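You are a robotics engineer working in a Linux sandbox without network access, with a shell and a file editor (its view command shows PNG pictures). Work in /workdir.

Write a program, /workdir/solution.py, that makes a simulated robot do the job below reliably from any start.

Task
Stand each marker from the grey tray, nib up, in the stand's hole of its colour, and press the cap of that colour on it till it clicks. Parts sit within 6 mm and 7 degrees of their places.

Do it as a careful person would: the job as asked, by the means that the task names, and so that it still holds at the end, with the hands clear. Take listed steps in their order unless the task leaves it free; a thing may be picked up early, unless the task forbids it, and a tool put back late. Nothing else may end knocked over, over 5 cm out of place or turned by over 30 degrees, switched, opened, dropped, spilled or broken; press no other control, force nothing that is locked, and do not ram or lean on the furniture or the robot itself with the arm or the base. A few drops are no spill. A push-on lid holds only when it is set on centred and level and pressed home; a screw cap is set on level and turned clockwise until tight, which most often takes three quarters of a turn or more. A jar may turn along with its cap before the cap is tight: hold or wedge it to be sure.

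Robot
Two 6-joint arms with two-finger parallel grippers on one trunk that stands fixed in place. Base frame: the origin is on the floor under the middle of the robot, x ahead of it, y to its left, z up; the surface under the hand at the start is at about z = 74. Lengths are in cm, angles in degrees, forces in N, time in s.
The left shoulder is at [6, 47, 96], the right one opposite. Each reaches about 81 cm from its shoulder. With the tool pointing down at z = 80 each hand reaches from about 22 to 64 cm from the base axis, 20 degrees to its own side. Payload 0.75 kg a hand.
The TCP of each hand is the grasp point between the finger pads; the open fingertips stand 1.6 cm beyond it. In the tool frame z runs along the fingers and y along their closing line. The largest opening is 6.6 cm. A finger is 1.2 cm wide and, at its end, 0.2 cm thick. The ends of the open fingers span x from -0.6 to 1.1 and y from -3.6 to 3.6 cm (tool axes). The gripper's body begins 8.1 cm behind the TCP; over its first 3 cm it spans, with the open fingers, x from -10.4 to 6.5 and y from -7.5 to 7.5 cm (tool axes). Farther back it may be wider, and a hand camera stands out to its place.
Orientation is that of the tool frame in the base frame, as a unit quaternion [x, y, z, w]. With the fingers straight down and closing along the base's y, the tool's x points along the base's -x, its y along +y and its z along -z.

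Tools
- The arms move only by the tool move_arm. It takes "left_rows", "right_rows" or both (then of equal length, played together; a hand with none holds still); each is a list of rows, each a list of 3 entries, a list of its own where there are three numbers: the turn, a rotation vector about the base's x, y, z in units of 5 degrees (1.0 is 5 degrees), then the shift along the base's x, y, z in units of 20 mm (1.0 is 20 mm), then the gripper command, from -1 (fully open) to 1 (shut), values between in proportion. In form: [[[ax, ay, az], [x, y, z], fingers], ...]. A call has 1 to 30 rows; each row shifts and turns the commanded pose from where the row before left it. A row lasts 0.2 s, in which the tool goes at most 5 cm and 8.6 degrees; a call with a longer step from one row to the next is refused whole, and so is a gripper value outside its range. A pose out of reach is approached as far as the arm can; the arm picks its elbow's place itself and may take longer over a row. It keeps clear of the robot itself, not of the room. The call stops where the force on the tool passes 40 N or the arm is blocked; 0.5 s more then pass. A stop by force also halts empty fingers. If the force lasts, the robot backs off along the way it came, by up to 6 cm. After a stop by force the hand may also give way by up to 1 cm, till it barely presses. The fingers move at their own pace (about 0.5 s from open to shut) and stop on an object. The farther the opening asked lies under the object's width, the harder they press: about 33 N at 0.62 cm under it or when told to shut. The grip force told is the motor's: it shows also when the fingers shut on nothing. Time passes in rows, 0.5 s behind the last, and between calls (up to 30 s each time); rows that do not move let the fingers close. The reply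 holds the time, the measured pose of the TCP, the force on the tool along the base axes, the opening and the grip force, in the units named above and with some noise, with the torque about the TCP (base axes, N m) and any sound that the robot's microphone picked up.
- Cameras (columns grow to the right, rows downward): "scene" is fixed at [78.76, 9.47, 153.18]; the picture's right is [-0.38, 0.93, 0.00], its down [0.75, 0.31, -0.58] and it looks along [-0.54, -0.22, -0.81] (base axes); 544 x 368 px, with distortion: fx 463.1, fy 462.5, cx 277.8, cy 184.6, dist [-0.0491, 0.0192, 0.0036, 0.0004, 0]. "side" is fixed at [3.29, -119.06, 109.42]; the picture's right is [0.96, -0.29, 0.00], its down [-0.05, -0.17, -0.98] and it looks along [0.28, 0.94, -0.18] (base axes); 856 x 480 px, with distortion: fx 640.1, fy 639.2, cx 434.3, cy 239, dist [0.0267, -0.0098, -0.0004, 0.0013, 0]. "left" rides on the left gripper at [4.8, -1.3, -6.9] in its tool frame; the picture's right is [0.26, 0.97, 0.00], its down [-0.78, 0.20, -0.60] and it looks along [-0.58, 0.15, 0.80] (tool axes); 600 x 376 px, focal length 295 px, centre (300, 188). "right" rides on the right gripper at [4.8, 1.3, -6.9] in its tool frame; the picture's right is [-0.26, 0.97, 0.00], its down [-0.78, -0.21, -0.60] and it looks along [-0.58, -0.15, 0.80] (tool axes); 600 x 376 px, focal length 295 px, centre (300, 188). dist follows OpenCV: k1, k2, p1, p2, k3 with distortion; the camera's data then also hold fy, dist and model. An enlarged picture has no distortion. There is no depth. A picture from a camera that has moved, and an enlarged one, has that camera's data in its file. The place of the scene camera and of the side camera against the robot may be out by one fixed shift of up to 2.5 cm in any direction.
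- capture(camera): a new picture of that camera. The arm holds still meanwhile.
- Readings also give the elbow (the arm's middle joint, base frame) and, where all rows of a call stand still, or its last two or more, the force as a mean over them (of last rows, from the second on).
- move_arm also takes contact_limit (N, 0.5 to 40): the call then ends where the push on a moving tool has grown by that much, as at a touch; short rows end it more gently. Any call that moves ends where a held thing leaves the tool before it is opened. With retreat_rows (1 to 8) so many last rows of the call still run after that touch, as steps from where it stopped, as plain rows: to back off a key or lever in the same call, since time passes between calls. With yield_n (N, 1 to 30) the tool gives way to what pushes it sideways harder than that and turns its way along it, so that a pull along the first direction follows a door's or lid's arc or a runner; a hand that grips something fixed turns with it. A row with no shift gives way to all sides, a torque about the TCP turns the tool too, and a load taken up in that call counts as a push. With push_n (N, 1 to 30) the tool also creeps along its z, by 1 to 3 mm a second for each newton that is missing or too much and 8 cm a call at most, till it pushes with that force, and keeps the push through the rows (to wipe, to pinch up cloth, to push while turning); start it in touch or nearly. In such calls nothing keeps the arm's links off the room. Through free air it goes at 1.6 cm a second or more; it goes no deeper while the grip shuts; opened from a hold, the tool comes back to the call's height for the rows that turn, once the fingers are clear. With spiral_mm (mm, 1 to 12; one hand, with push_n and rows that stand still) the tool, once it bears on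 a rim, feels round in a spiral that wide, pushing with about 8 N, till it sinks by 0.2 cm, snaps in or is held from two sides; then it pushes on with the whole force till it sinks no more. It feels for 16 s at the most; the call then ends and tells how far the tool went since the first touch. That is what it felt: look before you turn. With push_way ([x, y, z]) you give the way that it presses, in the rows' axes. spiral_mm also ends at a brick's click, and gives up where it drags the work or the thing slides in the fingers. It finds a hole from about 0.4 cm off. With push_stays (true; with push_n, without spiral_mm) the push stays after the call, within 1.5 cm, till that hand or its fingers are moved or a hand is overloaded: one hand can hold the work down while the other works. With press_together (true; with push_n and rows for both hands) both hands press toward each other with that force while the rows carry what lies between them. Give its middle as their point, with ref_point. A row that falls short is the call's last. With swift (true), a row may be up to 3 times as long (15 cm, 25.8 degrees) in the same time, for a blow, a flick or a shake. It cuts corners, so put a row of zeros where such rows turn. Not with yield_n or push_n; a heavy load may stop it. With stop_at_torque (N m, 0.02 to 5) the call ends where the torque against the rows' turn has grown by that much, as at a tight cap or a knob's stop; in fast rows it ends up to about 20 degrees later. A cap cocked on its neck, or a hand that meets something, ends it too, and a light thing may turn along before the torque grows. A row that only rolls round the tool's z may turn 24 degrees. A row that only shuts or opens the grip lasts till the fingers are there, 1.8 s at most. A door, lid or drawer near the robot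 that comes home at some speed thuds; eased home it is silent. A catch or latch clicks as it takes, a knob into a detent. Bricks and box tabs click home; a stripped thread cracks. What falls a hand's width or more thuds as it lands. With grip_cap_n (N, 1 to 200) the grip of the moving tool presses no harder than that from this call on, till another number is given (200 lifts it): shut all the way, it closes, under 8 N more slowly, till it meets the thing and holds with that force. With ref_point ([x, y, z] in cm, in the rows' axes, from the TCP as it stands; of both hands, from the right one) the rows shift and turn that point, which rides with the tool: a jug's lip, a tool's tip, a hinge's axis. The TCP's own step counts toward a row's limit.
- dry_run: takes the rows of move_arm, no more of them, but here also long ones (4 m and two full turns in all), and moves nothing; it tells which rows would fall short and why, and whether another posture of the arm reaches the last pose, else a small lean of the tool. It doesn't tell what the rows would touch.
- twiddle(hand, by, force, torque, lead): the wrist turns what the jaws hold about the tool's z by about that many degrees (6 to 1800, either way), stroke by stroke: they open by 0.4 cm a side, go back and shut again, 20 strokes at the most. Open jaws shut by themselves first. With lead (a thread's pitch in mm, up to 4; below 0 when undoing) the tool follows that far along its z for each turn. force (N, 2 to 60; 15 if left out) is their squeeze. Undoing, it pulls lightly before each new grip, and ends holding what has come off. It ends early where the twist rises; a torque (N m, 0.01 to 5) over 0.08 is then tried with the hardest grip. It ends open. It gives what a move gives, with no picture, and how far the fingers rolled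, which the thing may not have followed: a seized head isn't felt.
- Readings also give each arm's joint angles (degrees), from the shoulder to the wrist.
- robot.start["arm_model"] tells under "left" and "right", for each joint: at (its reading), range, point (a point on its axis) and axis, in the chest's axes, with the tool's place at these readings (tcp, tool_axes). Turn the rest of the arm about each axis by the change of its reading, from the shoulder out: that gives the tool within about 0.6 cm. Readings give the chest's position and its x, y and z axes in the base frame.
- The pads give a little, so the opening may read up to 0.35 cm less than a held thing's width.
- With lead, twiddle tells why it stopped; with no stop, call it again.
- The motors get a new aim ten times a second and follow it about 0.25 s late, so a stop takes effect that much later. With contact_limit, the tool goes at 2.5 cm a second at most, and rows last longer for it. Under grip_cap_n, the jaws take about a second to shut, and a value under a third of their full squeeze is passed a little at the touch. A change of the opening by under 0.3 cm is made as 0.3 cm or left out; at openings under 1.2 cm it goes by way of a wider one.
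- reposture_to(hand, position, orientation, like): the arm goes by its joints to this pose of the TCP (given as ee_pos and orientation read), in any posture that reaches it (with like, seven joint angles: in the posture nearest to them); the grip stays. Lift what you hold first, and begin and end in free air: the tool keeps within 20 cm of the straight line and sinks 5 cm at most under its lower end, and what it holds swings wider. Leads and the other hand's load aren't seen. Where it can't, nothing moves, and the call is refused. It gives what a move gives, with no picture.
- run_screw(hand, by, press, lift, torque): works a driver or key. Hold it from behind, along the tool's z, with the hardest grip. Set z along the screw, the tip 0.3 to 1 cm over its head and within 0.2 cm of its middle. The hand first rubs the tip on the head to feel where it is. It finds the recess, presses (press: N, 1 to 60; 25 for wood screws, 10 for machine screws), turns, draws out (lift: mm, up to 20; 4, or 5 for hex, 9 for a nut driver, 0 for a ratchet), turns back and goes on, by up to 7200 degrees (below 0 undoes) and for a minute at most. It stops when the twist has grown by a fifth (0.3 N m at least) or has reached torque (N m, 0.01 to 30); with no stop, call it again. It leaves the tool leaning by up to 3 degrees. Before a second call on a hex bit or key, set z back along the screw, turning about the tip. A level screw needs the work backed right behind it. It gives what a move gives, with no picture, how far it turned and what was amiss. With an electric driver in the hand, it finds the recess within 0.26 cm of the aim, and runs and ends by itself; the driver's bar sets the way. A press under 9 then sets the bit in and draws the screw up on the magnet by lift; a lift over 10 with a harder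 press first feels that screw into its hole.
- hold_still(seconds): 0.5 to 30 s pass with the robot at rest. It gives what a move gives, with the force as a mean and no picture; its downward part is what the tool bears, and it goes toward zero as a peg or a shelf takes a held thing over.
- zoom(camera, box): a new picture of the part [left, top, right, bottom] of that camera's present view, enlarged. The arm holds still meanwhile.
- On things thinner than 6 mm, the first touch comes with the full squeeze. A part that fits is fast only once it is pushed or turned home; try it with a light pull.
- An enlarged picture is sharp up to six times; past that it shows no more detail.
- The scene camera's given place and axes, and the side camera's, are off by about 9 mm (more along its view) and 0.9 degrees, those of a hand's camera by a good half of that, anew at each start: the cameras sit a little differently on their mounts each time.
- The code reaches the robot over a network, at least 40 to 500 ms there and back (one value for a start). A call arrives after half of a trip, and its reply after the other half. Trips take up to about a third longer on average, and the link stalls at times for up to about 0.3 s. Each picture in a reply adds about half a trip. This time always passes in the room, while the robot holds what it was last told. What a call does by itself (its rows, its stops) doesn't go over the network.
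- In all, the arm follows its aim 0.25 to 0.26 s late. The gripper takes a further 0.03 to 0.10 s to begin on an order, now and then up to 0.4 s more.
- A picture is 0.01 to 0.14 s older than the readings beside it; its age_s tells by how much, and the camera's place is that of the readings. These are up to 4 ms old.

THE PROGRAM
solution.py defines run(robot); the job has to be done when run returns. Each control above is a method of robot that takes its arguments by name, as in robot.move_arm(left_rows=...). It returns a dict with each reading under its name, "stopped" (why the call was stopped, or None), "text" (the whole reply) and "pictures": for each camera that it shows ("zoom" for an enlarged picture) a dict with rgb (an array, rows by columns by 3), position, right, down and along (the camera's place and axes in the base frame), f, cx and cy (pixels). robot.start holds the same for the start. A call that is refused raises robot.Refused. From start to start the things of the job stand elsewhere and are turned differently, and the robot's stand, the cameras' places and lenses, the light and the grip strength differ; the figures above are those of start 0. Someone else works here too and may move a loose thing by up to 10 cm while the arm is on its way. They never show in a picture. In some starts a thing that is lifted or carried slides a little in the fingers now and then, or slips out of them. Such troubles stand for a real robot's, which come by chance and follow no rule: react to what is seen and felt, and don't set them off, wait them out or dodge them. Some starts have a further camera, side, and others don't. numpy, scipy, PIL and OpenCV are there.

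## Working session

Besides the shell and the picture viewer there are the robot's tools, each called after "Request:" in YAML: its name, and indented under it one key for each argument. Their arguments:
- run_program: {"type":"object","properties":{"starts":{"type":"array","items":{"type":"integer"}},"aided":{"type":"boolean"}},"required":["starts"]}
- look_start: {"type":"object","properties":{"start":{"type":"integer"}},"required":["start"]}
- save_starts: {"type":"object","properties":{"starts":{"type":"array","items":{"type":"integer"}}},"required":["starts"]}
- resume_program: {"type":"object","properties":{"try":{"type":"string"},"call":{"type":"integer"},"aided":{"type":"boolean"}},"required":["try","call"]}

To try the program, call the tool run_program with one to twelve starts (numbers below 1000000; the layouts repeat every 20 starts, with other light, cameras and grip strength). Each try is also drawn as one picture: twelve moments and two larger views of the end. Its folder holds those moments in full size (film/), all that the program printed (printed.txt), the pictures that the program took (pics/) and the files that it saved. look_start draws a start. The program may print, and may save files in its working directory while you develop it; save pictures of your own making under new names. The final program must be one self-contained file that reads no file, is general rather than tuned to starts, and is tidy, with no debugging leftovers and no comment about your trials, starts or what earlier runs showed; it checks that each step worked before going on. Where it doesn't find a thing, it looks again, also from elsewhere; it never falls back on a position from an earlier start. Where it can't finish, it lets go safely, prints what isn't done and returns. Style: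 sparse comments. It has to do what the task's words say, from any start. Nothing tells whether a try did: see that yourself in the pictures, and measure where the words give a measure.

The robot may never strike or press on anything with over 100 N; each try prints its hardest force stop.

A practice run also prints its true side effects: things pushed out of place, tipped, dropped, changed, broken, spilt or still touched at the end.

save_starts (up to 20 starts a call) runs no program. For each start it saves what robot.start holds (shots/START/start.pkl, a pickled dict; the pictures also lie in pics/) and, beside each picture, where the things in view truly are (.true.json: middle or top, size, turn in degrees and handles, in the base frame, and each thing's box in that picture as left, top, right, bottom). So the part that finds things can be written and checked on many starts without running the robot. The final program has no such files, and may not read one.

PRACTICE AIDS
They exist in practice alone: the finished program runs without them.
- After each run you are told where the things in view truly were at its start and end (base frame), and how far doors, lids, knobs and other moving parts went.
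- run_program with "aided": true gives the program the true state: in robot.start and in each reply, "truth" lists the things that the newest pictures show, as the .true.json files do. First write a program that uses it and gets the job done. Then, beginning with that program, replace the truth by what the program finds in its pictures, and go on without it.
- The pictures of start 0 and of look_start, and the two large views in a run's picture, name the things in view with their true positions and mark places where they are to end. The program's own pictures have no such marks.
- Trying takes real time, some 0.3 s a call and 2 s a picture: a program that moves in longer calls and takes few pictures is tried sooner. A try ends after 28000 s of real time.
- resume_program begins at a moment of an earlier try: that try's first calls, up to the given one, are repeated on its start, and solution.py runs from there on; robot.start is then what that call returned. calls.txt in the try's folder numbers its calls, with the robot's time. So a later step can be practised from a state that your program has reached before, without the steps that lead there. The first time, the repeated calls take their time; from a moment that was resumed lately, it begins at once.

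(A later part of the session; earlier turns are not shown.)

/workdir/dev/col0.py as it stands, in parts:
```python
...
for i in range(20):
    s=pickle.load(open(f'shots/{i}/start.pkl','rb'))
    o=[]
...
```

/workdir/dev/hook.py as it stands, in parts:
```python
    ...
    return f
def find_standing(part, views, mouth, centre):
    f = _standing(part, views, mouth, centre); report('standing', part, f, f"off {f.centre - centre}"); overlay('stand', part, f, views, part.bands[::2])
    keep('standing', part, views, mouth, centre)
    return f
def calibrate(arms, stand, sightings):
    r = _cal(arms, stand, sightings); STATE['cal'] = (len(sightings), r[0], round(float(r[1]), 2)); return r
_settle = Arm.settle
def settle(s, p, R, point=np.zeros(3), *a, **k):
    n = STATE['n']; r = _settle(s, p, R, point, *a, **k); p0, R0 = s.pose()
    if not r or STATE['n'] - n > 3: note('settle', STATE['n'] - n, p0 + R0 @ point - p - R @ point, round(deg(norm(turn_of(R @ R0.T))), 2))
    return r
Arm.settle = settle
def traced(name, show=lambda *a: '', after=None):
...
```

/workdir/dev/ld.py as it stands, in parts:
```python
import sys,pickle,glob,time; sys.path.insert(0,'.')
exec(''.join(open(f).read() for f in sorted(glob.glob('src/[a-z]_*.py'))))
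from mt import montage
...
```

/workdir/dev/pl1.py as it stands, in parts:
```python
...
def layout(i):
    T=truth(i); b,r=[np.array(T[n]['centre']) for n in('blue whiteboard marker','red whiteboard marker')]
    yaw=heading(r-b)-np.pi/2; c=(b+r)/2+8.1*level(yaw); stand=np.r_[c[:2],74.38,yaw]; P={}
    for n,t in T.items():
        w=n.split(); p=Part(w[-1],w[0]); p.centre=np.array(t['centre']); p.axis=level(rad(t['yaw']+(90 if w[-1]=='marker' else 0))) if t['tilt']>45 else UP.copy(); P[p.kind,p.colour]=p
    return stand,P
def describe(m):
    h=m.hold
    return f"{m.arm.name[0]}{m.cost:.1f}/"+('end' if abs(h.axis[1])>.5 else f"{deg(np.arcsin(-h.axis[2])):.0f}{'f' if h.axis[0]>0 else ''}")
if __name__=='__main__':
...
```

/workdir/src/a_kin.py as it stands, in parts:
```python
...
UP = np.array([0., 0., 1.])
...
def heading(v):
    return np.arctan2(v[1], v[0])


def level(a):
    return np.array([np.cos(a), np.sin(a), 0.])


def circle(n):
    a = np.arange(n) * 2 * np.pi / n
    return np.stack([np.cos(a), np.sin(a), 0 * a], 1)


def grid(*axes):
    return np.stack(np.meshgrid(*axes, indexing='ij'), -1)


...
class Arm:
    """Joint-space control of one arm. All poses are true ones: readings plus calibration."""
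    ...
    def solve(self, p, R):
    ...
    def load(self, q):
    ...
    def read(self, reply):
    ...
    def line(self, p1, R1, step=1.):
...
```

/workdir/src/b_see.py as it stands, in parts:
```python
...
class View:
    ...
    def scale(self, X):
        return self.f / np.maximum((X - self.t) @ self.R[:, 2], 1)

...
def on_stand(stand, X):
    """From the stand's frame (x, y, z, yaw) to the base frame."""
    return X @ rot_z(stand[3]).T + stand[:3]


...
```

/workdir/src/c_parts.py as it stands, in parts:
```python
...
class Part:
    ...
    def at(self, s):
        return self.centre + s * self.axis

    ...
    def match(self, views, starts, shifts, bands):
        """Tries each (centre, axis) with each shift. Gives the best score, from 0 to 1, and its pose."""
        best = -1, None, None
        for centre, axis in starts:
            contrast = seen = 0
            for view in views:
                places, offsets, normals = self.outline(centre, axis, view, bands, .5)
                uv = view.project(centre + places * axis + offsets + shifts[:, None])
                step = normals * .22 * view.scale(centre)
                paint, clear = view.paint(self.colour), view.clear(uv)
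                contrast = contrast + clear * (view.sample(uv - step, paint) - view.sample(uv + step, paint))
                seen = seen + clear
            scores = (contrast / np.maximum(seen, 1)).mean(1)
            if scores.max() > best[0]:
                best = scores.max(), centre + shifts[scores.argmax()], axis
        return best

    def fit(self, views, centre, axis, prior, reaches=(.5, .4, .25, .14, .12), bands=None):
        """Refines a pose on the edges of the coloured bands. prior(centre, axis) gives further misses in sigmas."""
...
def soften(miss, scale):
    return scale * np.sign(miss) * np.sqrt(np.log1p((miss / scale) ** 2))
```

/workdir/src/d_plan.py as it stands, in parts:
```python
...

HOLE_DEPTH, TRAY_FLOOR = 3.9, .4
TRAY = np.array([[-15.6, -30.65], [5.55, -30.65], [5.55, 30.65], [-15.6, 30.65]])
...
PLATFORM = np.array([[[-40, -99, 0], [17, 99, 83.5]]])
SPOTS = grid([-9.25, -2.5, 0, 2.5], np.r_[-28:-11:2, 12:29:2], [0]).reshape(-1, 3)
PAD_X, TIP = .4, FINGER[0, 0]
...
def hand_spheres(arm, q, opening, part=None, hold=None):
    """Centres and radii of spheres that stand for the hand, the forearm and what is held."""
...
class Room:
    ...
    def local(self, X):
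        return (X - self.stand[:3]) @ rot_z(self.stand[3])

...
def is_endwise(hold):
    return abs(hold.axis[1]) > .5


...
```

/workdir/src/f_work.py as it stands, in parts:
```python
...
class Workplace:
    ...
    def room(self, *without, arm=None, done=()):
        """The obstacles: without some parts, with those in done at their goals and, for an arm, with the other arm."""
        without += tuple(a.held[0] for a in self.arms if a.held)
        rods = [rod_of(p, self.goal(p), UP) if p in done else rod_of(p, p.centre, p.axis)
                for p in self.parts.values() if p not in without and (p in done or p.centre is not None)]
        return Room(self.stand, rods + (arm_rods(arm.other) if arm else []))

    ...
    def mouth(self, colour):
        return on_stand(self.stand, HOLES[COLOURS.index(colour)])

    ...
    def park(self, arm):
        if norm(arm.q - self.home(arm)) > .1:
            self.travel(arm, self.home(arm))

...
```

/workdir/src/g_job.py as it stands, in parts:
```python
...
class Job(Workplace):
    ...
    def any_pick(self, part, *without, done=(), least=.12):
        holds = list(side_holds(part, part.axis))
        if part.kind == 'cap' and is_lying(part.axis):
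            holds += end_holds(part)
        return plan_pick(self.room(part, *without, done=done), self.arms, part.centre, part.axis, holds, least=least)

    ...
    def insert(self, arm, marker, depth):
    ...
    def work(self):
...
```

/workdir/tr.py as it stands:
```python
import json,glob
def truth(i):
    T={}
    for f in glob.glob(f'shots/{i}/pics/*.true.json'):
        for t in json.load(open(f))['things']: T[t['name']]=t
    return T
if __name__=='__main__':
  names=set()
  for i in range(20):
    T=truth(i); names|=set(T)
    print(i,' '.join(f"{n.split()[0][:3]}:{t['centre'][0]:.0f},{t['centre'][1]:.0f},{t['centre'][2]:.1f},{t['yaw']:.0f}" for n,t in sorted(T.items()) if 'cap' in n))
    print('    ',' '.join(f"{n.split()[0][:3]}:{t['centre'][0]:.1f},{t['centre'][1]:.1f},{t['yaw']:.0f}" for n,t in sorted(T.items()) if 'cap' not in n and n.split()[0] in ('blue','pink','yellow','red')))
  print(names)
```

```bash
cd /workdir; grep -v "survey \|< bring" runs/009_start0/log.txt | cut -c1-220 | sed -n '18,75p'; tail -1 runs/009_start0/log.txt
```

```text
[70 190s] move_arm left   F [-9.7  4.4  0.4] w 2.7
[74 196s] < take 1.48
[75 198s] move_arm left   F [11.6 -6.9 -3.6] w 1.48
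[77 207s] move_arm left   F [ 4.8 -8.1 -3.2] w 1.48
[80 211s] held red marker q 0.81 c [51.87 -9.03 88.04] yaw 157 tilt 0.2 | err [-0.13 -0.03  0.14] tyaw -124.0 ttilt 1 slid [-0.13  0.02 -0.08] [-0.11  0.1   0.31]
[84 219s] > let_go 1.48 [51.29 -8.46 83.92] [ -56.   58.   65.  120.   22. -129.]
[88 223s] standing red marker q 0.70 c [51.81 -8.96 82.52] yaw 153 tilt 1.5 | err [-0.09 -0.06  0.12] tyaw -124.0 ttilt 0 off [-0.13 -0.05  0.1 ]
[89 228s] move_arm left   F [10.5 -6.3 -2. ] w 2.59
[92 239s] near red cap q 0.88 c [ 40.41 -10.43  75.19] yaw 140 tilt 90.6 | err [-0.09  0.07 -0.01] tyaw 140.0 ttilt 91 
[94 242s] near red cap q 0.87 c [ 40.34 -10.41  75.2 ] yaw 140 tilt 91.4 | err [-0.16  0.09  0.  ] tyaw 140.0 ttilt 91 
[94 242s] > take red cap right cost 1.7 gap 0.17 open 2.68 c [-0.5   0.    0.88] tilt 0 q [ 47.  45.  79.  -2.  56. -92.]
[99 250s] < take 1.48
[105 270s] held red cap q 0.91 c [51.84 -8.78 91.56] yaw -25 tilt 0.6 | err [-0.06  0.02  0.16] tyaw -170.0 ttilt 0 slid [-0.09 -0.01 -0.05] [0.   0.57 0.29]
[105 270s] standing red marker q 0.72 c [51.86 -8.89 82.5 ] yaw -53 tilt 0.8 | err [-0.04  0.01  0.1 ] tyaw -124.0 ttilt 0 off [-0.09  0.02  0.08]
[111 280s] move_arm right  {'heard': 'snap'} F [0.7 2.4 8. ] w 1.48
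[112 281s] > let_go 1.48 [51.06 -9.   87.03] [  55.   49.   95. -124.   68.  151.]
[116 285s] standing red cap q 0.84 c [51.88 -8.87 87.59] yaw 161 tilt 0.2 | err [-0.12  0.03  0.19] tyaw -170.0 ttilt 0 off [-0.07  0.04  0.16]
[118 296s] move_arm right   F [-7.5 -7.1  2.3] w 2.56
[121 302s] near blue marker q 0.86 c [ 41.33 -34.01  75.31] yaw -0 tilt 89.4 | err [-0.17 -0.01  0.11] tyaw -90.0 ttilt 90 
[121 302s] > take blue marker right cost 0.1 gap 0.59 open 2.68 c [1.09 0.   1.29] tilt 20 q [17. 39. 94.  6. 65. 13.]
[123 306s] move_arm right   F [ 8.8  2.4 -4.1] w 2.66
[126 310s] < take 1.48
[132 325s] held blue marker q 0.69 c [51.97 -4.12 88.07] yaw 99 tilt 0.6 | err [-0.03 -0.02  0.07] tyaw -75.0 ttilt 0 slid [-0.29 -0.04 -0.07] [ 0.14  0.12 -0.39]
[138 336s] > let_go 1.48 [51.12 -4.33 83.73] [  55.   47.   90. -116.   42.  140.]
[142 339s] standing blue marker q 0.82 c [51.89 -4.05 82.52] yaw -161 tilt 0.2 | err [-0.11  0.05  0.12] tyaw -76.0 ttilt 0 off [-0.07  0.06  0.1 ]
[147 356s] near blue cap q 0.89 c [ 31.88 -10.67  74.92] yaw 111 tilt 90.3 | err [-0.12  0.03  0.12] tyaw 111.0 ttilt 91 
[147 356s] > take blue cap right cost 0.5 gap 0.35 open 2.18 c [0.4  0.   1.28] tilt 20 q [ 65.  42.  90. -25.  58. -29.]
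[152 364s] < take 1.44
[158 380s] held blue cap q 0.88 c [52.12 -4.17 91.63] yaw 50 tilt 1.0 | err [0.02 0.03 0.13] tyaw -155.0 ttilt 1 slid [-0.31 -0.03  0.1 ] [ 0.17  0.89 -0.46]
[158 380s] standing blue marker q 0.78 c [51.91 -4.03 82.52] yaw -86 tilt 0.5 | err [-0.09  0.07  0.12] tyaw -76.0 ttilt 0 off [-0.04  0.08  0.1 ]
[164 390s] move_arm right  {'heard': 'snap'} F [2.5 5.2 7.1] w 1.44
[165 391s] > let_go 1.44 [50.83 -4.45 88.22] [  55.   40.   92. -113.   41.  136.]
[169 395s] standing blue cap q 0.80 c [51.9  -4.02 87.61] yaw 159 tilt 0.5 | err [-0.1  -0.02  0.21] tyaw -156.0 ttilt 0 off [-0.05  0.09  0.18]
[171 404s] move_arm right   F [-9.4 -9.4  1.8] w 2.63
[172 408s] move_arm right   F [ 8.2  4.8 -1.1] w 2.63
[173 410s] move_arm right   F [ 9.3  4.2 -0.8] w 6.59
[174 410s] near green marker q 0.88 c [ 41.39 -24.99  75.26] yaw -0 tilt 89.8 | err [-0.11  0.01  0.06] tyaw -90.0 ttilt 90 
[174 410s] > take green marker right cost 0.1 gap 0.53 open 2.68 c [1.09 0.   1.29] tilt 20 q [27. 44. 84.  9. 70. 22.]
[175 411s] move_arm right   F [ 9.2  4.4 -2.3] w 2.7
[180 419s] < take 1.48
[182 426s] move_arm right   F [ 9.9 10.2 -3.3] w 1.48
[186 435s] held green marker q 0.52 c [ 51.93 -13.65  88.12] yaw -119 tilt 0.3 | err [-0.07  0.05  0.12] tyaw -84.0 ttilt 0 slid [-0.29 -0.02 -0.04] [-0.16 -0.29  0.45]
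[190 443s] > let_go 1.48 [ 51.17 -13.78  83.88] [  50.   40.  105. -118.   48.  147.]
[194 447s] standing green marker q 0.75 c [ 51.9  -13.74  82.52] yaw -102 tilt 0.4 | err [-0.1   0.06  0.12] tyaw -84.0 ttilt 0 off [-0.04 -0.03  0.1 ]
[195 452s] move_arm right   F [ 7.6  4.8 -2.7] w 2.59
[197 461s] move_arm left   F [-10.2   8.    1. ] w 2.59
[200 466s] near green cap q 0.92 c [51.16  6.91 75.23] yaw 95 tilt 90.2 | err [-0.04  0.01  0.03] tyaw 95.0 ttilt 91 
[202 469s] near green cap q 0.93 c [51.15  6.9  75.17] yaw 95 tilt 89.9 | err [-0.05  0.   -0.03] tyaw 95.0 ttilt 91 
[202 469s] > take green cap left cost 0.8 gap 0.30 open 2.18 c [0.82 0.   1.19] tilt 20 q [ -36.   55.   62.  -19.   52. -121.]
[207 477s] move_arm left   F [ 7.8 -6.4 -0.2] w 1.44
[207 477s] < take 1.44
[208 480s] move_arm left   F [ 8.6 -6.  -3. ] w 1.44
[208 480s] > put_down green cap
[209 490s] move_arm left   F [11.7 -7.3 -0.5] w 1.44
[210 492s] move_arm left   F [-7.1  6.  -1.8] w 1.44
[211 493s] move_arm left   F [ 9.  -5.3 -2.6] w 1.44
[214 498s] move_arm left   F [12.8 -8.4 -1.5] w 2.23
[214 498s] < put_down 
[1013 2174s] cpu 232.81341568
```

```bash
cd /workdir && awk -F'[][ ]' '$2>=790 && $2<=925' runs/009_start0/log.txt | grep -v "survey " | cut -c1-220
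```

```text
[791 1718s] standing pink cap q 0.74 c [47.25 -3.99 87.54] yaw 151 tilt 0.7 | err [-0.05  0.01  0.14] tyaw -167.0 ttilt 0 off [-0.1   0.11  0.1 ]
[793 1727s] move_arm right   F [-8.7 -7.8 -0.3] w 2.48
[796 1732s] near orange marker q 0.81 c [ 42.07 -29.5   75.17] yaw -0 tilt 90.1 | err [-0.13 -0.    0.07] tyaw -90.0 ttilt 90 
[796 1732s] > take orange marker right cost 0.1 gap 0.51 open 2.54 c [0.4  0.   1.11] tilt 20 q [22. 42. 89.  8. 68. 18.]
[800 1739s] < take 1.33
[802 1746s] move_arm right   F [ 8.8  9.8 -5. ] w 1.33
[806 1756s] held orange marker q 0.65 c [ 47.38 -13.76  87.05] yaw 124 tilt 1.3 | err [-0.02  0.04  0.05] tyaw -86.0 ttilt 0 slid [-0.25 -0.03 -0.07] [ 0.33 -0.64 -0.92]
[807 1757s] < bring [ 47.34 -13.7   79.47] high 0.03
[808 1760s] < bring [ 47.34 -13.7   77.77] high 0.03
[809 1762s] < bring [ 47.34 -13.7   75.27] high 0.02
[809 1762s] > let_go 1.33 [ 46.49 -13.81  82.29] [  55.   39.  111. -116.   53.  153.]
[813 1765s] standing orange marker q 0.72 c [ 47.28 -13.63  81.63] yaw 177 tilt 0.2 | err [-0.12  0.07  0.13] tyaw -86.0 ttilt 0 off [-0.06  0.07  0.07]
[815 1777s] move_arm right   F [ -5.4 -13.3  -0.1] w 2.45
[818 1784s] near orange cap q 0.80 c [42.77 -6.09 75.07] yaw 128 tilt 89.2 | err [-0.03  0.01 -0.03] tyaw 89.0 ttilt 91 
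[818 1784s] > take orange cap right cost 1.5 gap 0.39 open 2.56 c [1.18 0.   1.61] tilt 30 q [ 59.  66.  43. -27.  84. -62.]
[823 1793s] move_arm right   F [ -6.8 -12.9   1.1] w 2.59
[824 1794s] move_arm right   F [ -7.4 -12.9  -0.1] w 2.59
[824 1794s] settle 4 [0.05 0.03 0.07] 0.72
[825 1796s] move_arm right   F [11.1 21.2 -1.4] w 2.59
[826 1797s] < take 1.3
[828 1806s] move_arm right   F [ 8.3 13.5 -0.4] w 1.3
[830 1816s] move_arm left   F [ 4.5 -7.7  2.4] w 2.45
[832 1816s] held orange cap q 0.85 c [ 47.39 -13.85  91.37] yaw 34 tilt 1.4 | err [-0.01  0.05  0.17] tyaw -164.0 ttilt 2 slid [-0.27 -0.   -0.05] [ 0.02  1.02 -0.04]
[832 1816s] standing orange marker q 0.58 c [ 47.12 -13.43  81.98] yaw 136 tilt 3.3 | err [-0.28  0.27  0.48] tyaw -86.0 ttilt 0 off [-0.22  0.28  0.41]
[833 1818s] < bring [ 46.83 -13.16  88.87] high 0.05
[835 1818s] held orange cap q 0.78 c [ 46.71 -13.08  90.41] yaw 131 tilt 3.1 | err [0.01 0.02 0.21] tyaw -164.0 ttilt 3 slid [ 0.07 -0.02  0.  ] [ 0.09  0.61 -0.16]
[835 1818s] standing orange marker q 0.65 c [ 47.29 -13.65  81.63] yaw 146 tilt 0.5 | err [-0.11  0.05  0.13] tyaw -86.0 ttilt 0 off [-0.05  0.06  0.06]
[836 1820s] < bring [ 47.24 -13.61  88.53] high -0.07
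[838 1820s] held orange cap q 0.83 c [ 47.21 -13.57  90.01] yaw 158 tilt 0.2 | err [0.01 0.03 0.21] tyaw -163.0 ttilt 0 slid [0.01 0.01 0.01] [-0.09  0.1   0.17]
[838 1820s] standing orange marker q 0.48 c [ 47.08 -13.4   82.02] yaw 136 tilt 4.0 | err [-0.32  0.3   0.52] tyaw -86.0 ttilt 0 off [-0.25  0.3   0.45]
[839 1822s] < bring [ 46.74 -13.07  88.9 ] high -0.05
[840 1824s] < bring [ 46.82 -13.14  87.32] high 0.19
[841 1826s] < bring [ 46.87 -13.19  86.32] high 1.12
[842 1828s] < bring [ 46.71 -13.04  89.5 ] high -0.81
[844 1828s] held orange cap q 0.80 c [ 46.41 -13.19  90.29] yaw 112 tilt 3.9 | err [-0.09  0.01  0.19] tyaw -163.0 ttilt 4 slid [-0.02 -0.02 -0.05] [ 0.06  0.57 -0.11]
[844 1828s] standing orange marker q 0.62 c [ 47.29 -13.66  81.63] yaw 139 tilt 0.3 | err [-0.11  0.04  0.13] tyaw -86.0 ttilt 0 off [-0.05  0.04  0.06]
[848 1834s] < bring [ 47.26 -13.64  88.53] high 0.01
[850 1834s] held orange cap q 0.79 c [ 47.23 -13.54  90.07] yaw 136 tilt 0.4 | err [-0.07  0.06  0.17] tyaw -163.0 ttilt 1 slid [0.02 0.02 0.01] [-0.02  0.22  0.04]
[850 1834s] standing orange marker q 0.50 c [ 47.1  -13.43  82.01] yaw 136 tilt 3.6 | err [-0.3   0.27  0.51] tyaw -86.0 ttilt 0 off [-0.24  0.27  0.44]
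[852 1837s] < bring [ 46.79 -13.13  88.9 ] high -0.01
[854 1837s] held orange cap q 0.77 c [ 46.72 -13.03  90.46] yaw 135 tilt 3.7 | err [-0.08  0.07  0.26] tyaw -163.0 ttilt 4 slid [-0.01 -0.   -0.02] [ 0.06  0.29 -0.11]
[854 1837s] standing orange marker q 0.51 c [ 47.05 -13.38  82.09] yaw 135 tilt 4.5 | err [-0.35  0.32  0.59] tyaw -86.0 ttilt 0 off [-0.29  0.32  0.52]
[858 1843s] < bring [ 46.67 -13.    88.97] high 0.05
[859 1846s] < bring [ 46.76 -13.09  87.39] high 0.09
[860 1847s] < bring [ 46.81 -13.14  86.39] high 1.01
[861 1849s] < bring [ 46.64 -12.97  89.56] high -0.53
[863 1849s] held orange cap q 0.78 c [ 46.61 -13.04  90.6 ] yaw 127 tilt 4.0 | err [-0.09  0.06  0.2 ] tyaw -163.0 ttilt 4 slid [-0.02 -0.    0.02] [ 0.03  0.22 -0.05]
[863 1849s] standing orange marker q 0.53 c [ 47.06 -13.38  82.09] yaw 135 tilt 4.4 | err [-0.34  0.32  0.59] tyaw -86.0 ttilt 0 off [-0.28  0.32  0.53]
[865 1852s] < bring [ 46.68 -13.01  88.97] high 0.01
[866 1855s] < bring [ 46.77 -13.1   87.4 ] high 0.13
[867 1857s] < bring [ 46.82 -13.15  86.4 ] high 1.03
[868 1859s] < bring [ 46.65 -12.98  89.57] high -0.72
[868 1859s] PRINT the orange cap does not click
[869 1860s] > put_down orange cap
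[871 1869s] move_arm right   F [-8.1 -6.7  2.5] w 1.3
[878 1884s] < put_down 
[879 1889s] move_arm right   F [-7.7 -7.7 -0.5] w 2.59
[880 1893s] move_arm right   F [5.  7.7 2.4] w 2.59
[882 1896s] move_arm right   F [8.7 6.3 2.3] w 2.59
[884 1899s] move_arm right   F [-9.  -2.  -3.3] w 2.59
[898 1928s] move_arm right   F [-10.9  -0.9  -1.7] w 2.59
[899 1932s] move_arm right   F [-11.4  -1.2  -1.1] w 2.59
[901 1933s] near orange cap q 0.87 c [ 49.55 -32.63  75.18] yaw 150 tilt 90.2 | err [-0.25  0.07  0.08] tyaw 146.0 ttilt 91 
[903 1938s] near orange cap q 0.97 c [ 49.69 -32.7   75.18] yaw 150 tilt 90.0 | err [-0.11 -0.    0.08] tyaw 146.0 ttilt 91 
[903 1938s] > take orange cap right cost 0.1 gap 0.51 open 2.56 c [0.4 0.  1.1] tilt 20 q [ 26.  34. 105. -31.  33. -99.]
[910 1949s] < take 1.3
[912 1958s] move_arm right   F [ 9.4  8.4 -4.2] w 1.3
[916 1968s] held orange cap q 0.81 c [ 47.32 -13.89  91.56] yaw 95 tilt 1.0 | err [0.02 0.01 0.16] tyaw -166.0 ttilt 1 slid [-0.09 -0.04 -0.02] [ 0.28  0.26 -0.77]
[916 1968s] standing orange marker q 0.48 c [ 47.08 -13.41  82.04] yaw 138 tilt 3.6 | err [-0.32  0.29  0.54] tyaw -87.0 ttilt 0 off [-0.26  0.29  0.47]
[917 1970s] < bring [ 46.76 -13.12  88.92] high 0.03
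[919 1970s] held orange cap q 0.76 c [ 46.67 -13.07  90.53] yaw 111 tilt 2.8 | err [-0.03  0.03  0.23] tyaw -166.0 ttilt 2 slid [-0.02  0.01  0.02] [-0.    1.73  0.08]
[919 1970s] standing orange marker q 0.64 c [ 47.3  -13.67  81.62] yaw 137 tilt 0.3 | err [-0.1   0.03  0.12] tyaw -87.0 ttilt 0 off [-0.04  0.03  0.05]
[925 1978s] settle 5 [-0.02  0.01  0.02] 0.12
[925 1978s] < bring [ 47.27 -13.64  88.52] high 0.02
```

```bash
cd /workdir && cat mt.py; python3 -c "
import cv2,numpy as np
ims=[cv2.imread('runs/009_start0/'+f) for f in ('o0838_stand_orange_marker.jpg','o0835_stand_orange_marker.jpg')]
cv2.imwrite('view/a.png',np.vstack(ims))"
```

```text
import sys,cv2,numpy as np,os
def montage(files,out,cols=3,w=640,h=None,labels=None):
    ims=[]
    for i,f in enumerate(files):
        im=cv2.imread(f) if isinstance(f,str) else f
        hh=h or int(w*0.66)
        s=min(w/im.shape[1],hh/im.shape[0]); im=cv2.resize(im,None,fx=s,fy=s,interpolation=cv2.INTER_CUBIC if s>1 else cv2.INTER_AREA)
        c=np.zeros((hh,w,3),np.uint8); c[:im.shape[0],:im.shape[1]]=im[:hh,:w]
        t=labels[i] if labels else (os.path.basename(f)[:-4] if isinstance(f,str) else str(i))
        cv2.putText(c,t,(4,16),0,0.5,(0,255,255),1); ims.append(c)
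    while len(ims)%cols: ims.append(ims[0]*0)
    cv2.imwrite(out,np.vstack([np.hstack(ims[i:i+cols]) for i in range(0,len(ims),cols)]))
if __name__=='__main__':
    montage(sys.argv[4:],sys.argv[1],int(sys.argv[2]),int(sys.argv[3]))
```

View /workdir/view/a.png

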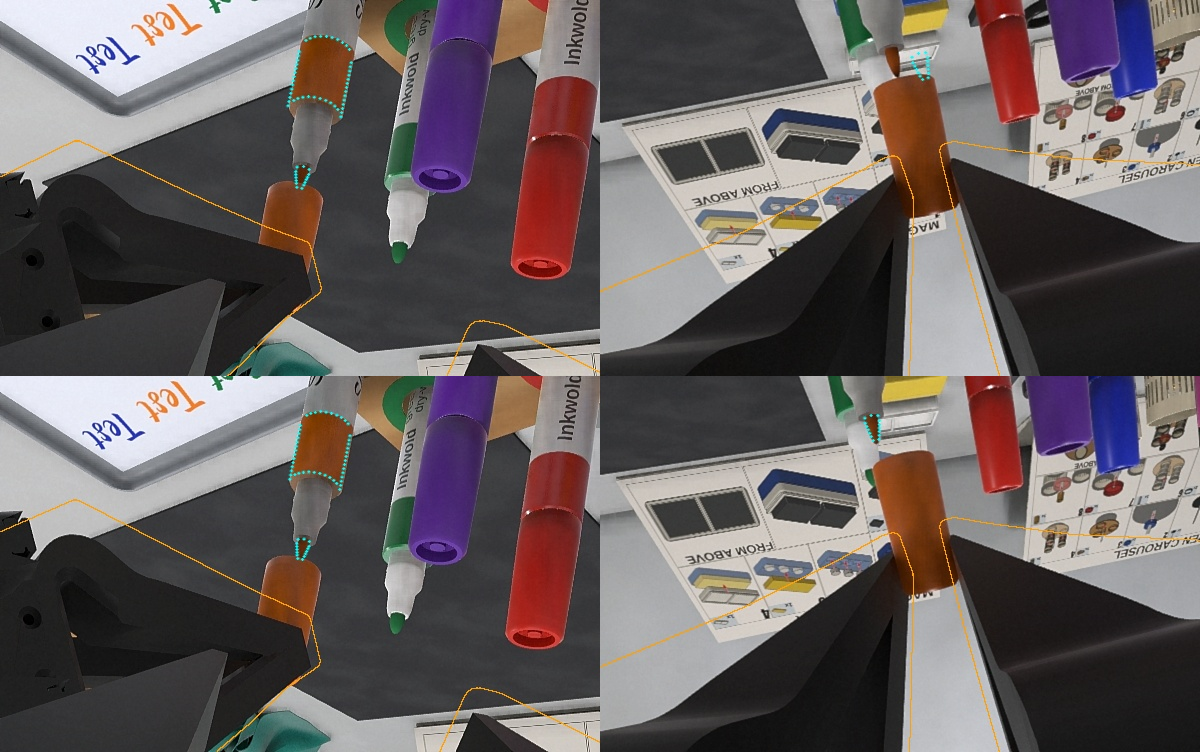

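```bash
cd /workdir && cat > dev/ed.py <<'EOF'
def sub(path, old, new, count=1):
    path = '/workdir/src/' + path + '.py'
    s = open(path).read()
    assert old in s, (path, old)
    open(path, 'w').write(s.replace(old, new, count))
def between(path, a, b, new):
    path = '/workdir/src/' + path + '.py'
    s = open(path).read()
    i = s.index(a); j = s.index(b, i + 1) if b else len(s)
    open(path, 'w').write(s[:i] + new + s[j:])
EOF
python3 - <<'EOF'
import sys; sys.path.insert(0,'/workdir/dev')
from ed import *
sub('c_parts', "step = normals * .22 * view.scale(centre)", "step = normals * np.minimum(.22, norm(offsets, axis=1))[:, None] * view.scale(centre)")
between('e_find', 'def find_standing', None, '''def find_standing(part, views, mouth, centre):
    """Fits a part that is expected upright about there, over the mouth of its hole."""
    bands = part.bands[::2]
    shifts = grid(*[np.arange(-.8, 1, .2)] * 2, np.arange(-.4, 2.5, .2)).reshape(-1, 3)
    _, start, _ = part.match(views, [(centre, UP)], shifts, bands)

    def prior(c, a):
        foot = c + a * (mouth[2] - 1.5 - c[2]) / a[2]
        return np.r_[(foot - mouth)[:2] / .1, a[:2] / .06, soften((c - centre)[2:] / .12, 2)]
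    expected, other = (part.fit(views, c, UP, prior, bands=bands) for c in (centre, start))
    return other if other.quality > expected.quality + .05 else expected
''')
sub('d_plan', "HOLE_DEPTH, TRAY_FLOOR = 3.9, .4", "HOLE_DEPTH, TRAY_FLOOR = 3.85, .4")
sub('d_plan', "SPOTS = grid([-9.25, -2.5, 0, 2.5], np.r_[-28:-11:2, 12:29:2], [0]).reshape(-1, 3)", "SPOTS = grid([-13.2, -10.9, -8.6, -2.5, 0, 2.5], np.arange(-11, 12) * 2.4, [0]).reshape(-1, 3)")
EOF
cat > dev/sim.py <<'EOF'
import sys,time,glob,pickle; sys.path.insert(0,'.')
exec(''.join(open(f).read() for f in sorted(glob.glob('src/[a-z]_*.py'))))
from tr import truth
np.set_printoptions(precision=1,suppress=True,linewidth=190)
class R: pass
def layout(i):
    T=truth(i); b,r=[np.array(T[n]['centre']) for n in('blue whiteboard marker','red whiteboard marker')]
    yaw=heading(r-b)-np.pi/2; c=(b+r)/2+8.1*level(yaw); stand=np.r_[c[:2],74.38,yaw]; P={}
    for n,t in T.items():
        w=n.split(); P[w[-1],w[0]]=np.array(t['centre']),level(rad(t['yaw']+(90 if w[-1]=='marker' else 0))) if t['tilt']>45 else UP.copy()
    return stand,P
def follow(s,path,opening=None,**k):
    if any(q is None for q in path): raise Exception('None in path')
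    if len(path): s.reading=path[-1]
    if opening is not None: s.opening=opening; s.width=opening or s.fake
    return {'stopped':None}
Arm.follow=follow; Arm.settle=lambda *a,**k:True; Arm.look=lambda *a:None
def press(s,*a): s.clicked=True
Arm.press=press
def describe(m):
    h=m.hold
    return f"{m.arm.name[0]}{m.cost:.1f}/"+('end' if abs(h.axis[1])>.5 else f"{deg(np.arcsin(-h.axis[2])):.0f}{'f' if h.axis[0]>0 else ''}")+(f"!{m.gap:.2f}" if m.gap<.25 else '')
class Sim(Job):
    def locate_stand(s):
        for a in s.arms: s.park(a)
    def calibrate(s): pass
    def survey(s): pass
    def look_closely(s,*a): pass
    def measure_hold(s,*a): pass
    def measure_standing(s,*a): return 0
    def take(s,part,m):
        m.arm.fake=part.length if is_endwise(m.hold) else 2*part.radius
        if part.kind=='cap' or m.cost>1.2: s.out.append(part.colour[:3]+('M' if part.kind=='marker' else '')+' '+describe(m))
        Job.take(s,part,m)
    def put_down(s,arm):
        p=arm.held[0]; Job.put_down(s,arm); l=s.room().local(p.centre); s.out.append(f"->({l[0]:.0f},{l[1]:.0f},{deg(heading(p.axis)):.0f})")
def make(i):
    r=R(); r.start=pickle.load(open(f'shots/{i}/start.pkl','rb')); j=Sim(r); j.stand,P=layout(i); j.out=[]
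    for k,(c,a) in P.items(): j.parts[k].centre,j.parts[k].axis=c,a
    return j
if __name__=='__main__':
  import builtins
  for i in map(int,sys.argv[1:]):
    j=make(i); t0=time.time()
    print=lambda *a: j.out.append('['+str(a[0])+']')
    try: j.work()
    except Trouble as e: print('ABORT',e); print(e)
    builtins.print(i,j.stand[:2],f'{time.time()-t0:.0f}s',' '.join(j.out)[:700],flush=True)
EOF
(python3 dev/sim.py 0 2 4 6 8 10 12 14 16 18 > /tmp/a.txt 2>&1 & python3 dev/sim.py 1 3 5 7 9 11 13 15 17 19 > /tmp/b.txt 2>&1; wait); cat /tmp/a.txt /tmp/b.txt | sort -n
```

```text
0 [49.6 -6.5] 31s red r0.7/10 blu r1.2/20!0.21 gre l1.1/20!0.24 ->(-11,5,180) gre r0.1/20 bla r0.1/20 pur r1.3/20!0.20 pin r0.9/20!0.24 ora r0.3/20 yel r1.4/end!0.19 ->(0,-26,180) yel r0.1/10
1 [54.6 -1.5] 18s red l1.1/end ->(0,26,180) red l0.1/20 blu r1.7/20 gre l0.1/20 bla r0.1/20 pur r1.3/20 pin l0.7/20 ora l0.2/end ->(0,19,90) ora l0.1/20 yel r0.1/20
2 [54.6 -6.5] 46s red r0.4/20 blu r0.3/end ->(0,-26,-150) blu r0.4/20 gre r0.8/end ->(0,-26,-150) gre r0.4/20 bla r0.2/10f pur r0.2/0 pin r0.8/end ->(0,-17,150) pin r0.2/20 ora l2.9/end!0.05 ->(-11,5,180) ora r0.3/20 yel r0.4/end ->(0,-26,180) yel r0.4/20
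3 [49.5 -7.6] 22s red r0.2/10 blu l0.1/20 gre l0.2/20 bla r1.4/10!0.19 pur r0.1/20f pin l0.1/20 ora l0.1/20 yelM l1.3/10 yel l0.1/20
4 [54.6 -1.5] 16s red r0.7/end ->(2,-26,90) red r0.5/10 blu l1.1/10f!0.23 gre l0.3/20 bla l0.8/20 pur l0.8/-10 pin l0.3/0 ora r0.1/end ->(0,-26,180) ora r0.1/20 yel r0.1/end ->(0,-26,180) yel r0.1/20
5 [44.6 -6.5] 33s red r1.2/20!0.21 blu r2.6/end!0.08 ->(0,-26,180) blu r0.2/10 yel r0.3/end ->(0,-26,180) gre r0.2/end ->(2,-22,90) gre r0.1/0 bla r0.3/20 pur l0.1/end ->(0,19,90) pur l0.1/20 pin l0.3/end ->(0,19,90) pin l0.1/20 ora r0.1/-10 yel r0.2/10
6 [54.6 -6.5] 25s red r0.7/0 blu l1.2/end ->(0,26,180) blu l0.1/20 gre l0.1/20 ->(-11,5,180) gre r0.3/20 bla r0.4/30f pur l0.1/20 pin r1.3/end!0.20 ->(0,-19,150) pin r0.1/20 ora r0.5/-10f ->(0,-24,60) ora r0.2/10 yel r0.7/end ->(0,-26,180) yel r0.4/20
7 [49.6  8.5] 51s bla r0.7/0 ->(-11,-10,180) red r0.3/end ->(2,-26,90) red r0.7/10 blu l0.8/20 gre l0.4/0 bla l0.5/20 pur l0.9/10!0.24 pin l1.0/-10 ora l3.2/0!0.02 yel r1.4/end!0.19 ->(0,-19,-90) yel r0.1/20
8 [49.6 -6.5] 25s red l0.3/20 blu l0.7/-10 gre r0.3/-10 bla r3.3/0!0.01 pur r0.3/20 pin r0.3/20 ora l1.2/20!0.21 yel r0.1/end ->(0,-26,180) yel r0.1/10
9 [44.6 -1.5] 23s red r0.6/0 blu l0.2/end ->(0,26,180) blu l0.1/10 gre l0.1/20 bla l0.0/45 pur r0.4/end ->(0,-19,180) pur r0.2/20 pin l0.7/10 ora l1.7/-10!0.16 yel l0.7/0
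10 [49.5  2.6] 31s red r3.9/20!-0.04 blu r0.4/20 [no way to take the green cap] [no way to take the green cap] [no way to take the green cap] [no way to take the green cap] [no way to take the green cap] bla r0.1/20 pin l0.4/10 ->(0,19,90) pur l1.8/-10!0.15 pin l0.1/20 ora l0.1/10 yel r1.7/30!0.16
11 [49.6 -6.5] 18s red r1.9/30!0.14 blu r0.1/0 gre r0.5/end ->(0,-19,-30) gre r0.1/20f bla r1.0/20 pur r0.7/20 pin r1.2/end!0.21 ->(0,-17,-120) pin r0.1/20 ora l0.1/20 yel l0.7/20
12 [49.6 -1.5] 14s red l1.1/0 blu l0.1/0 gre r0.5/-10 bla l0.2/20 pur l1.3/10!0.20 pin l0.1/20 ora l0.6/30 yel r0.1/end ->(0,-26,180) yel r0.1/10
13 [49.6  3.5] 20s red r0.3/0 blu l0.6/10 gre l0.0/45 bla r1.0/20f pur l0.1/end ->(0,19,180) pur l0.1/20 pin r1.8/10!0.15 ora r0.6/end ->(0,-26,180) ora r0.1/20 yel r0.1/20
14 [44.6 -1.5] 23s red l0.4/0 blu r2.3/10!0.10 pur r0.7/-10 ->(2,-17,-90) gre r0.3/end ->(0,-26,180) gre r0.1/10 bla r1.7/20!0.16 pur r0.1/20 pin r0.1/-10f ->(0,-19,-30) pin r0.1/20f ora l0.8/end ->(0,22,90) ora l0.1/20 yel l0.3/20f
15 [49.6 -6.5] 21s red r1.0/end!0.23 ->(-11,0,180) red r0.1/20 blu r0.5/0 gre r0.9/10!0.24 bla r1.2/20!0.21 pur r1.6/20 pin r0.7/0 ora l0.6/end ->(0,24,-150) ora l0.1/20 yel r0.1/20
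16 [44.6 -1.5] 25s red r0.1/end ->(2,-24,90) red r0.1/10 blu r0.1/20 gre r0.8/10f bla l1.9/end!0.14 ->(0,19,-150) bla l0.1/20 pur r0.0/45 pin r0.1/end ->(0,-17,150) pin r0.2/20 ora r1.4/end ->(0,-26,180) ora r0.1/10 yel r0.8/10
17 [49.6  3.5] 20s red l1.2/10!0.21 blu l0.2/end ->(0,26,180) blu l0.1/10 gre l0.1/end ->(0,26,180) gre l0.1/10 bla r0.2/20 pur r0.3/10 pin r0.1/45 ora r1.6/0!0.17 yel l0.5/end ->(0,17,180) yel l0.1/20
18 [49.6 -1.5] 21s red r0.1/end ->(2,-17,-90) red r0.1/20 blu r0.1/10 gre l0.1/20f bla r0.1/end ->(0,-19,-30) bla r0.3/20f pur r1.0/42!0.23 pin l0.5/0 ora l1.1/end!0.22 ->(0,19,90) ora l0.1/20 yel r0.1/0f
19 [44.6 -6.5] 24s red r0.6/end ->(2,-22,-90) red r0.1/20 blu r1.3/10!0.20 gre l0.1/end ->(0,26,180) gre l0.1/20 bla r0.4/0 pur r1.8/30!0.15 pin r1.6/-10!0.17 ora l0.1/20 yel r0.1/10
```

```bash
cd /workdir && cat > dev/tight.py <<'EOF'
import sys; sys.argv=['x']; exec(open('dev/sim.py').read().split("if __name__")[0])
ims=[]
for i,c in((2,'orange'),(5,'blue'),(7,'orange'),(8,'black'),(10,'red'),(10,'green'),(14,'blue'),(16,'black')):
    j=make(i); p=j.parts['cap',c]; room=j.room(p); S=32
    im=np.full((400,400,3),255,np.uint8)
    P=lambda X:tuple(np.int32([200-(X[1]-p.centre[1])*S,200-(X[0]-p.centre[0])*S]).tolist())
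    for a,d,r in zip(room.starts,room.spans,room.radii): cv2.line(im,P(a),P(a+d),(150,150,150),int(2*r*S))
    B=on_stand(j.stand,np.array([[-4.6,-9.7,0],[4.7,-9.7,0],[4.7,9.7,0],[-4.6,9.7,0]])); cv2.fillPoly(im,[np.array([P(b) for b in B])],(60,130,200))
    n=np.cross(UP,p.axis)*p.radius; cv2.fillPoly(im,[np.array([P(p.at(s*p.length/2)+t*n) for s,t in((1,1),(1,-1),(-1,-1),(-1,1))])],(0,0,220)); cv2.circle(im,P(p.at(p.length/2)),5,(0,0,0),-1)
    m=j.any_pick(p,least=-.5)
    if m:
        X,_=hand_spheres(m.arm,m.arm.solve(m.p,m.R),m.hold.opening)
        for x in X[X[:,2]<76.2]: cv2.circle(im,P(x),2,(200,0,0),-1)
    cv2.putText(im,f"{i} {c} {room.local(p.centre)} {describe(m) if m else ''}",(4,16),0,.5,(0,0,0),1); ims.append(im)
cv2.imwrite('view/a.png',np.vstack([np.hstack(ims[:4]),np.hstack(ims[4:])]))
EOF
python3 dev/tight.py
```

```text
(no output)
```

View /workdir/view/a.png

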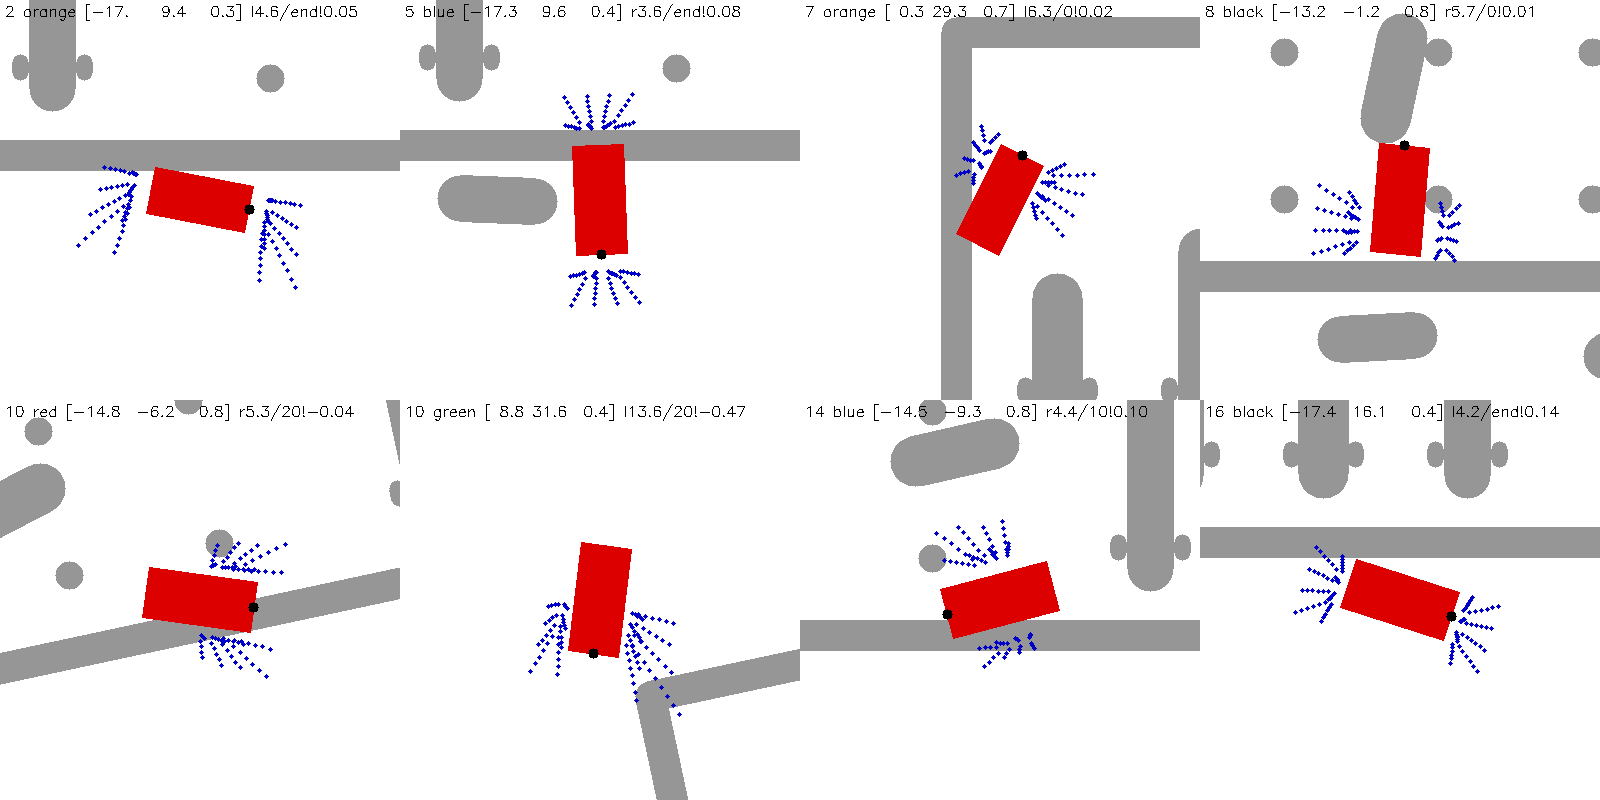

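```bash
cd /workdir && python3 -c "
from tr import truth
for i in range(20):
    T=truth(i); 
    if i in (10,): 
        for n,t in sorted(T.items()): print(n,t['centre'],t['yaw'],t['tilt'])
    print(i,sorted({round(t['yaw']) for n,t in T.items() if 'marker' in n}),end='; ')
"; ls shots/10/pics | head -20; python3 mt.py view/a.png 2 800 shots/10/pics/000_scene.png shots/7/pics/000_scene.png
```

```text
0 [-90]; 1 [-90]; 2 [-90]; 3 [-102]; 4 [-90]; 5 [-90]; 6 [-90]; 7 [-90]; 8 [-90]; 9 [-90]; black cap [32.9, -20.0, 74.8] 71.0 91
black whiteboard marker [37.7, 19.0, 75.3] -78.0 90
blue cap [39.2, -0.5, 75.2] -63.0 91
blue whiteboard marker [47.3, -26.0, 75.3] -78.0 90
green cap [51.5, 35.3, 74.8] 173.0 91
green whiteboard marker [45.4, -17.2, 75.3] -78.0 90
orange cap [39.9, 35.6, 74.7] 53.0 91
orange sketch marker [47.1, -21.4, 75.2] -78.0 90
pink cap [35.7, 8.9, 75.1] -56.0 91
pink sketch marker [45.2, -12.6, 75.2] -78.0 90
purple cap [33.0, 10.8, 75.1] -126.0 91
purple sketch marker [37.5, 23.5, 75.2] -78.0 90
red cap [36.3, -6.6, 75.2] -98.0 91
red whiteboard marker [35.8, 27.8, 75.2] -78.0 90
yellow cap [40.7, -26.8, 75.2] 122.0 91
yellow sketch marker [39.3, 14.7, 75.2] -78.0 90
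10 [-78]; 11 [-90]; 12 [-90]; 13 [-90]; 14 [-90]; 15 [-90]; 16 [-90]; 17 [-90]; 18 [-90]; 19 [-90]; 000_left.json
000_left.png
000_left.true.json
000_right.json
000_right.png
000_right.true.json
000_scene.json
000_scene.png
000_scene.true.json
000_side.json
000_side.png
000_side.true.json
```

View /workdir/view/a.png

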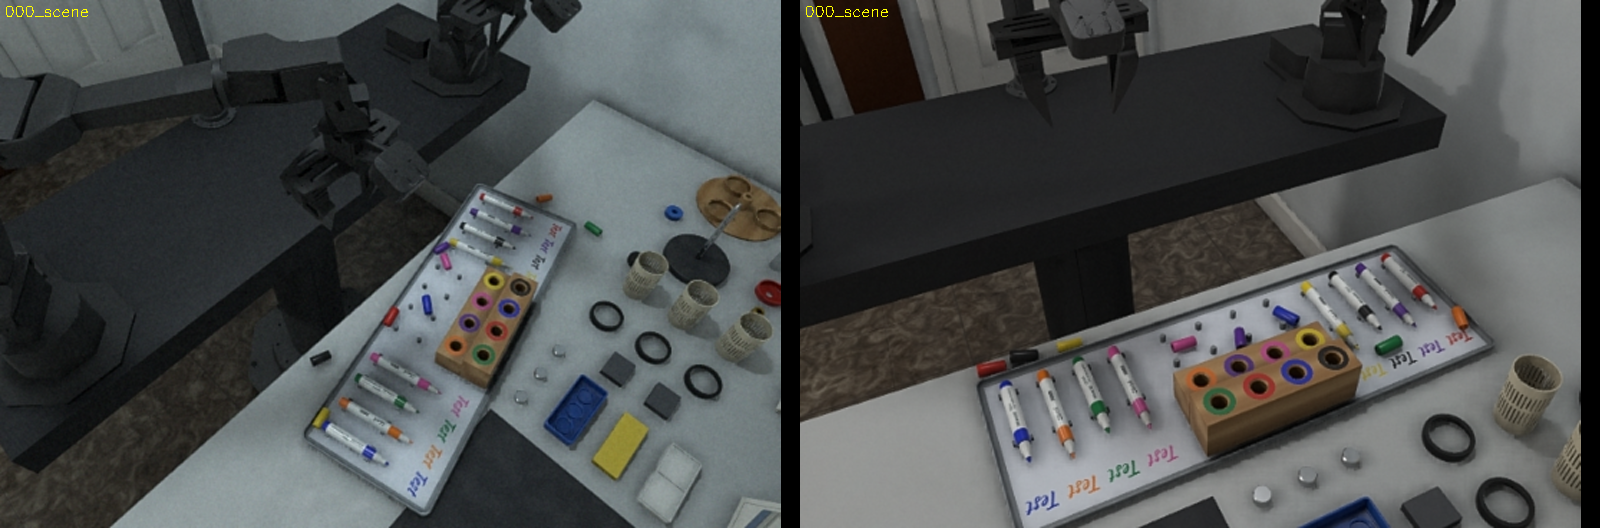

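```bash
cd /workdir && python3 mt.py view/a.png 2 700 shots/3/pics/000_scene.png shots/3/pics/000_left.png
```

```text
(no output)
```

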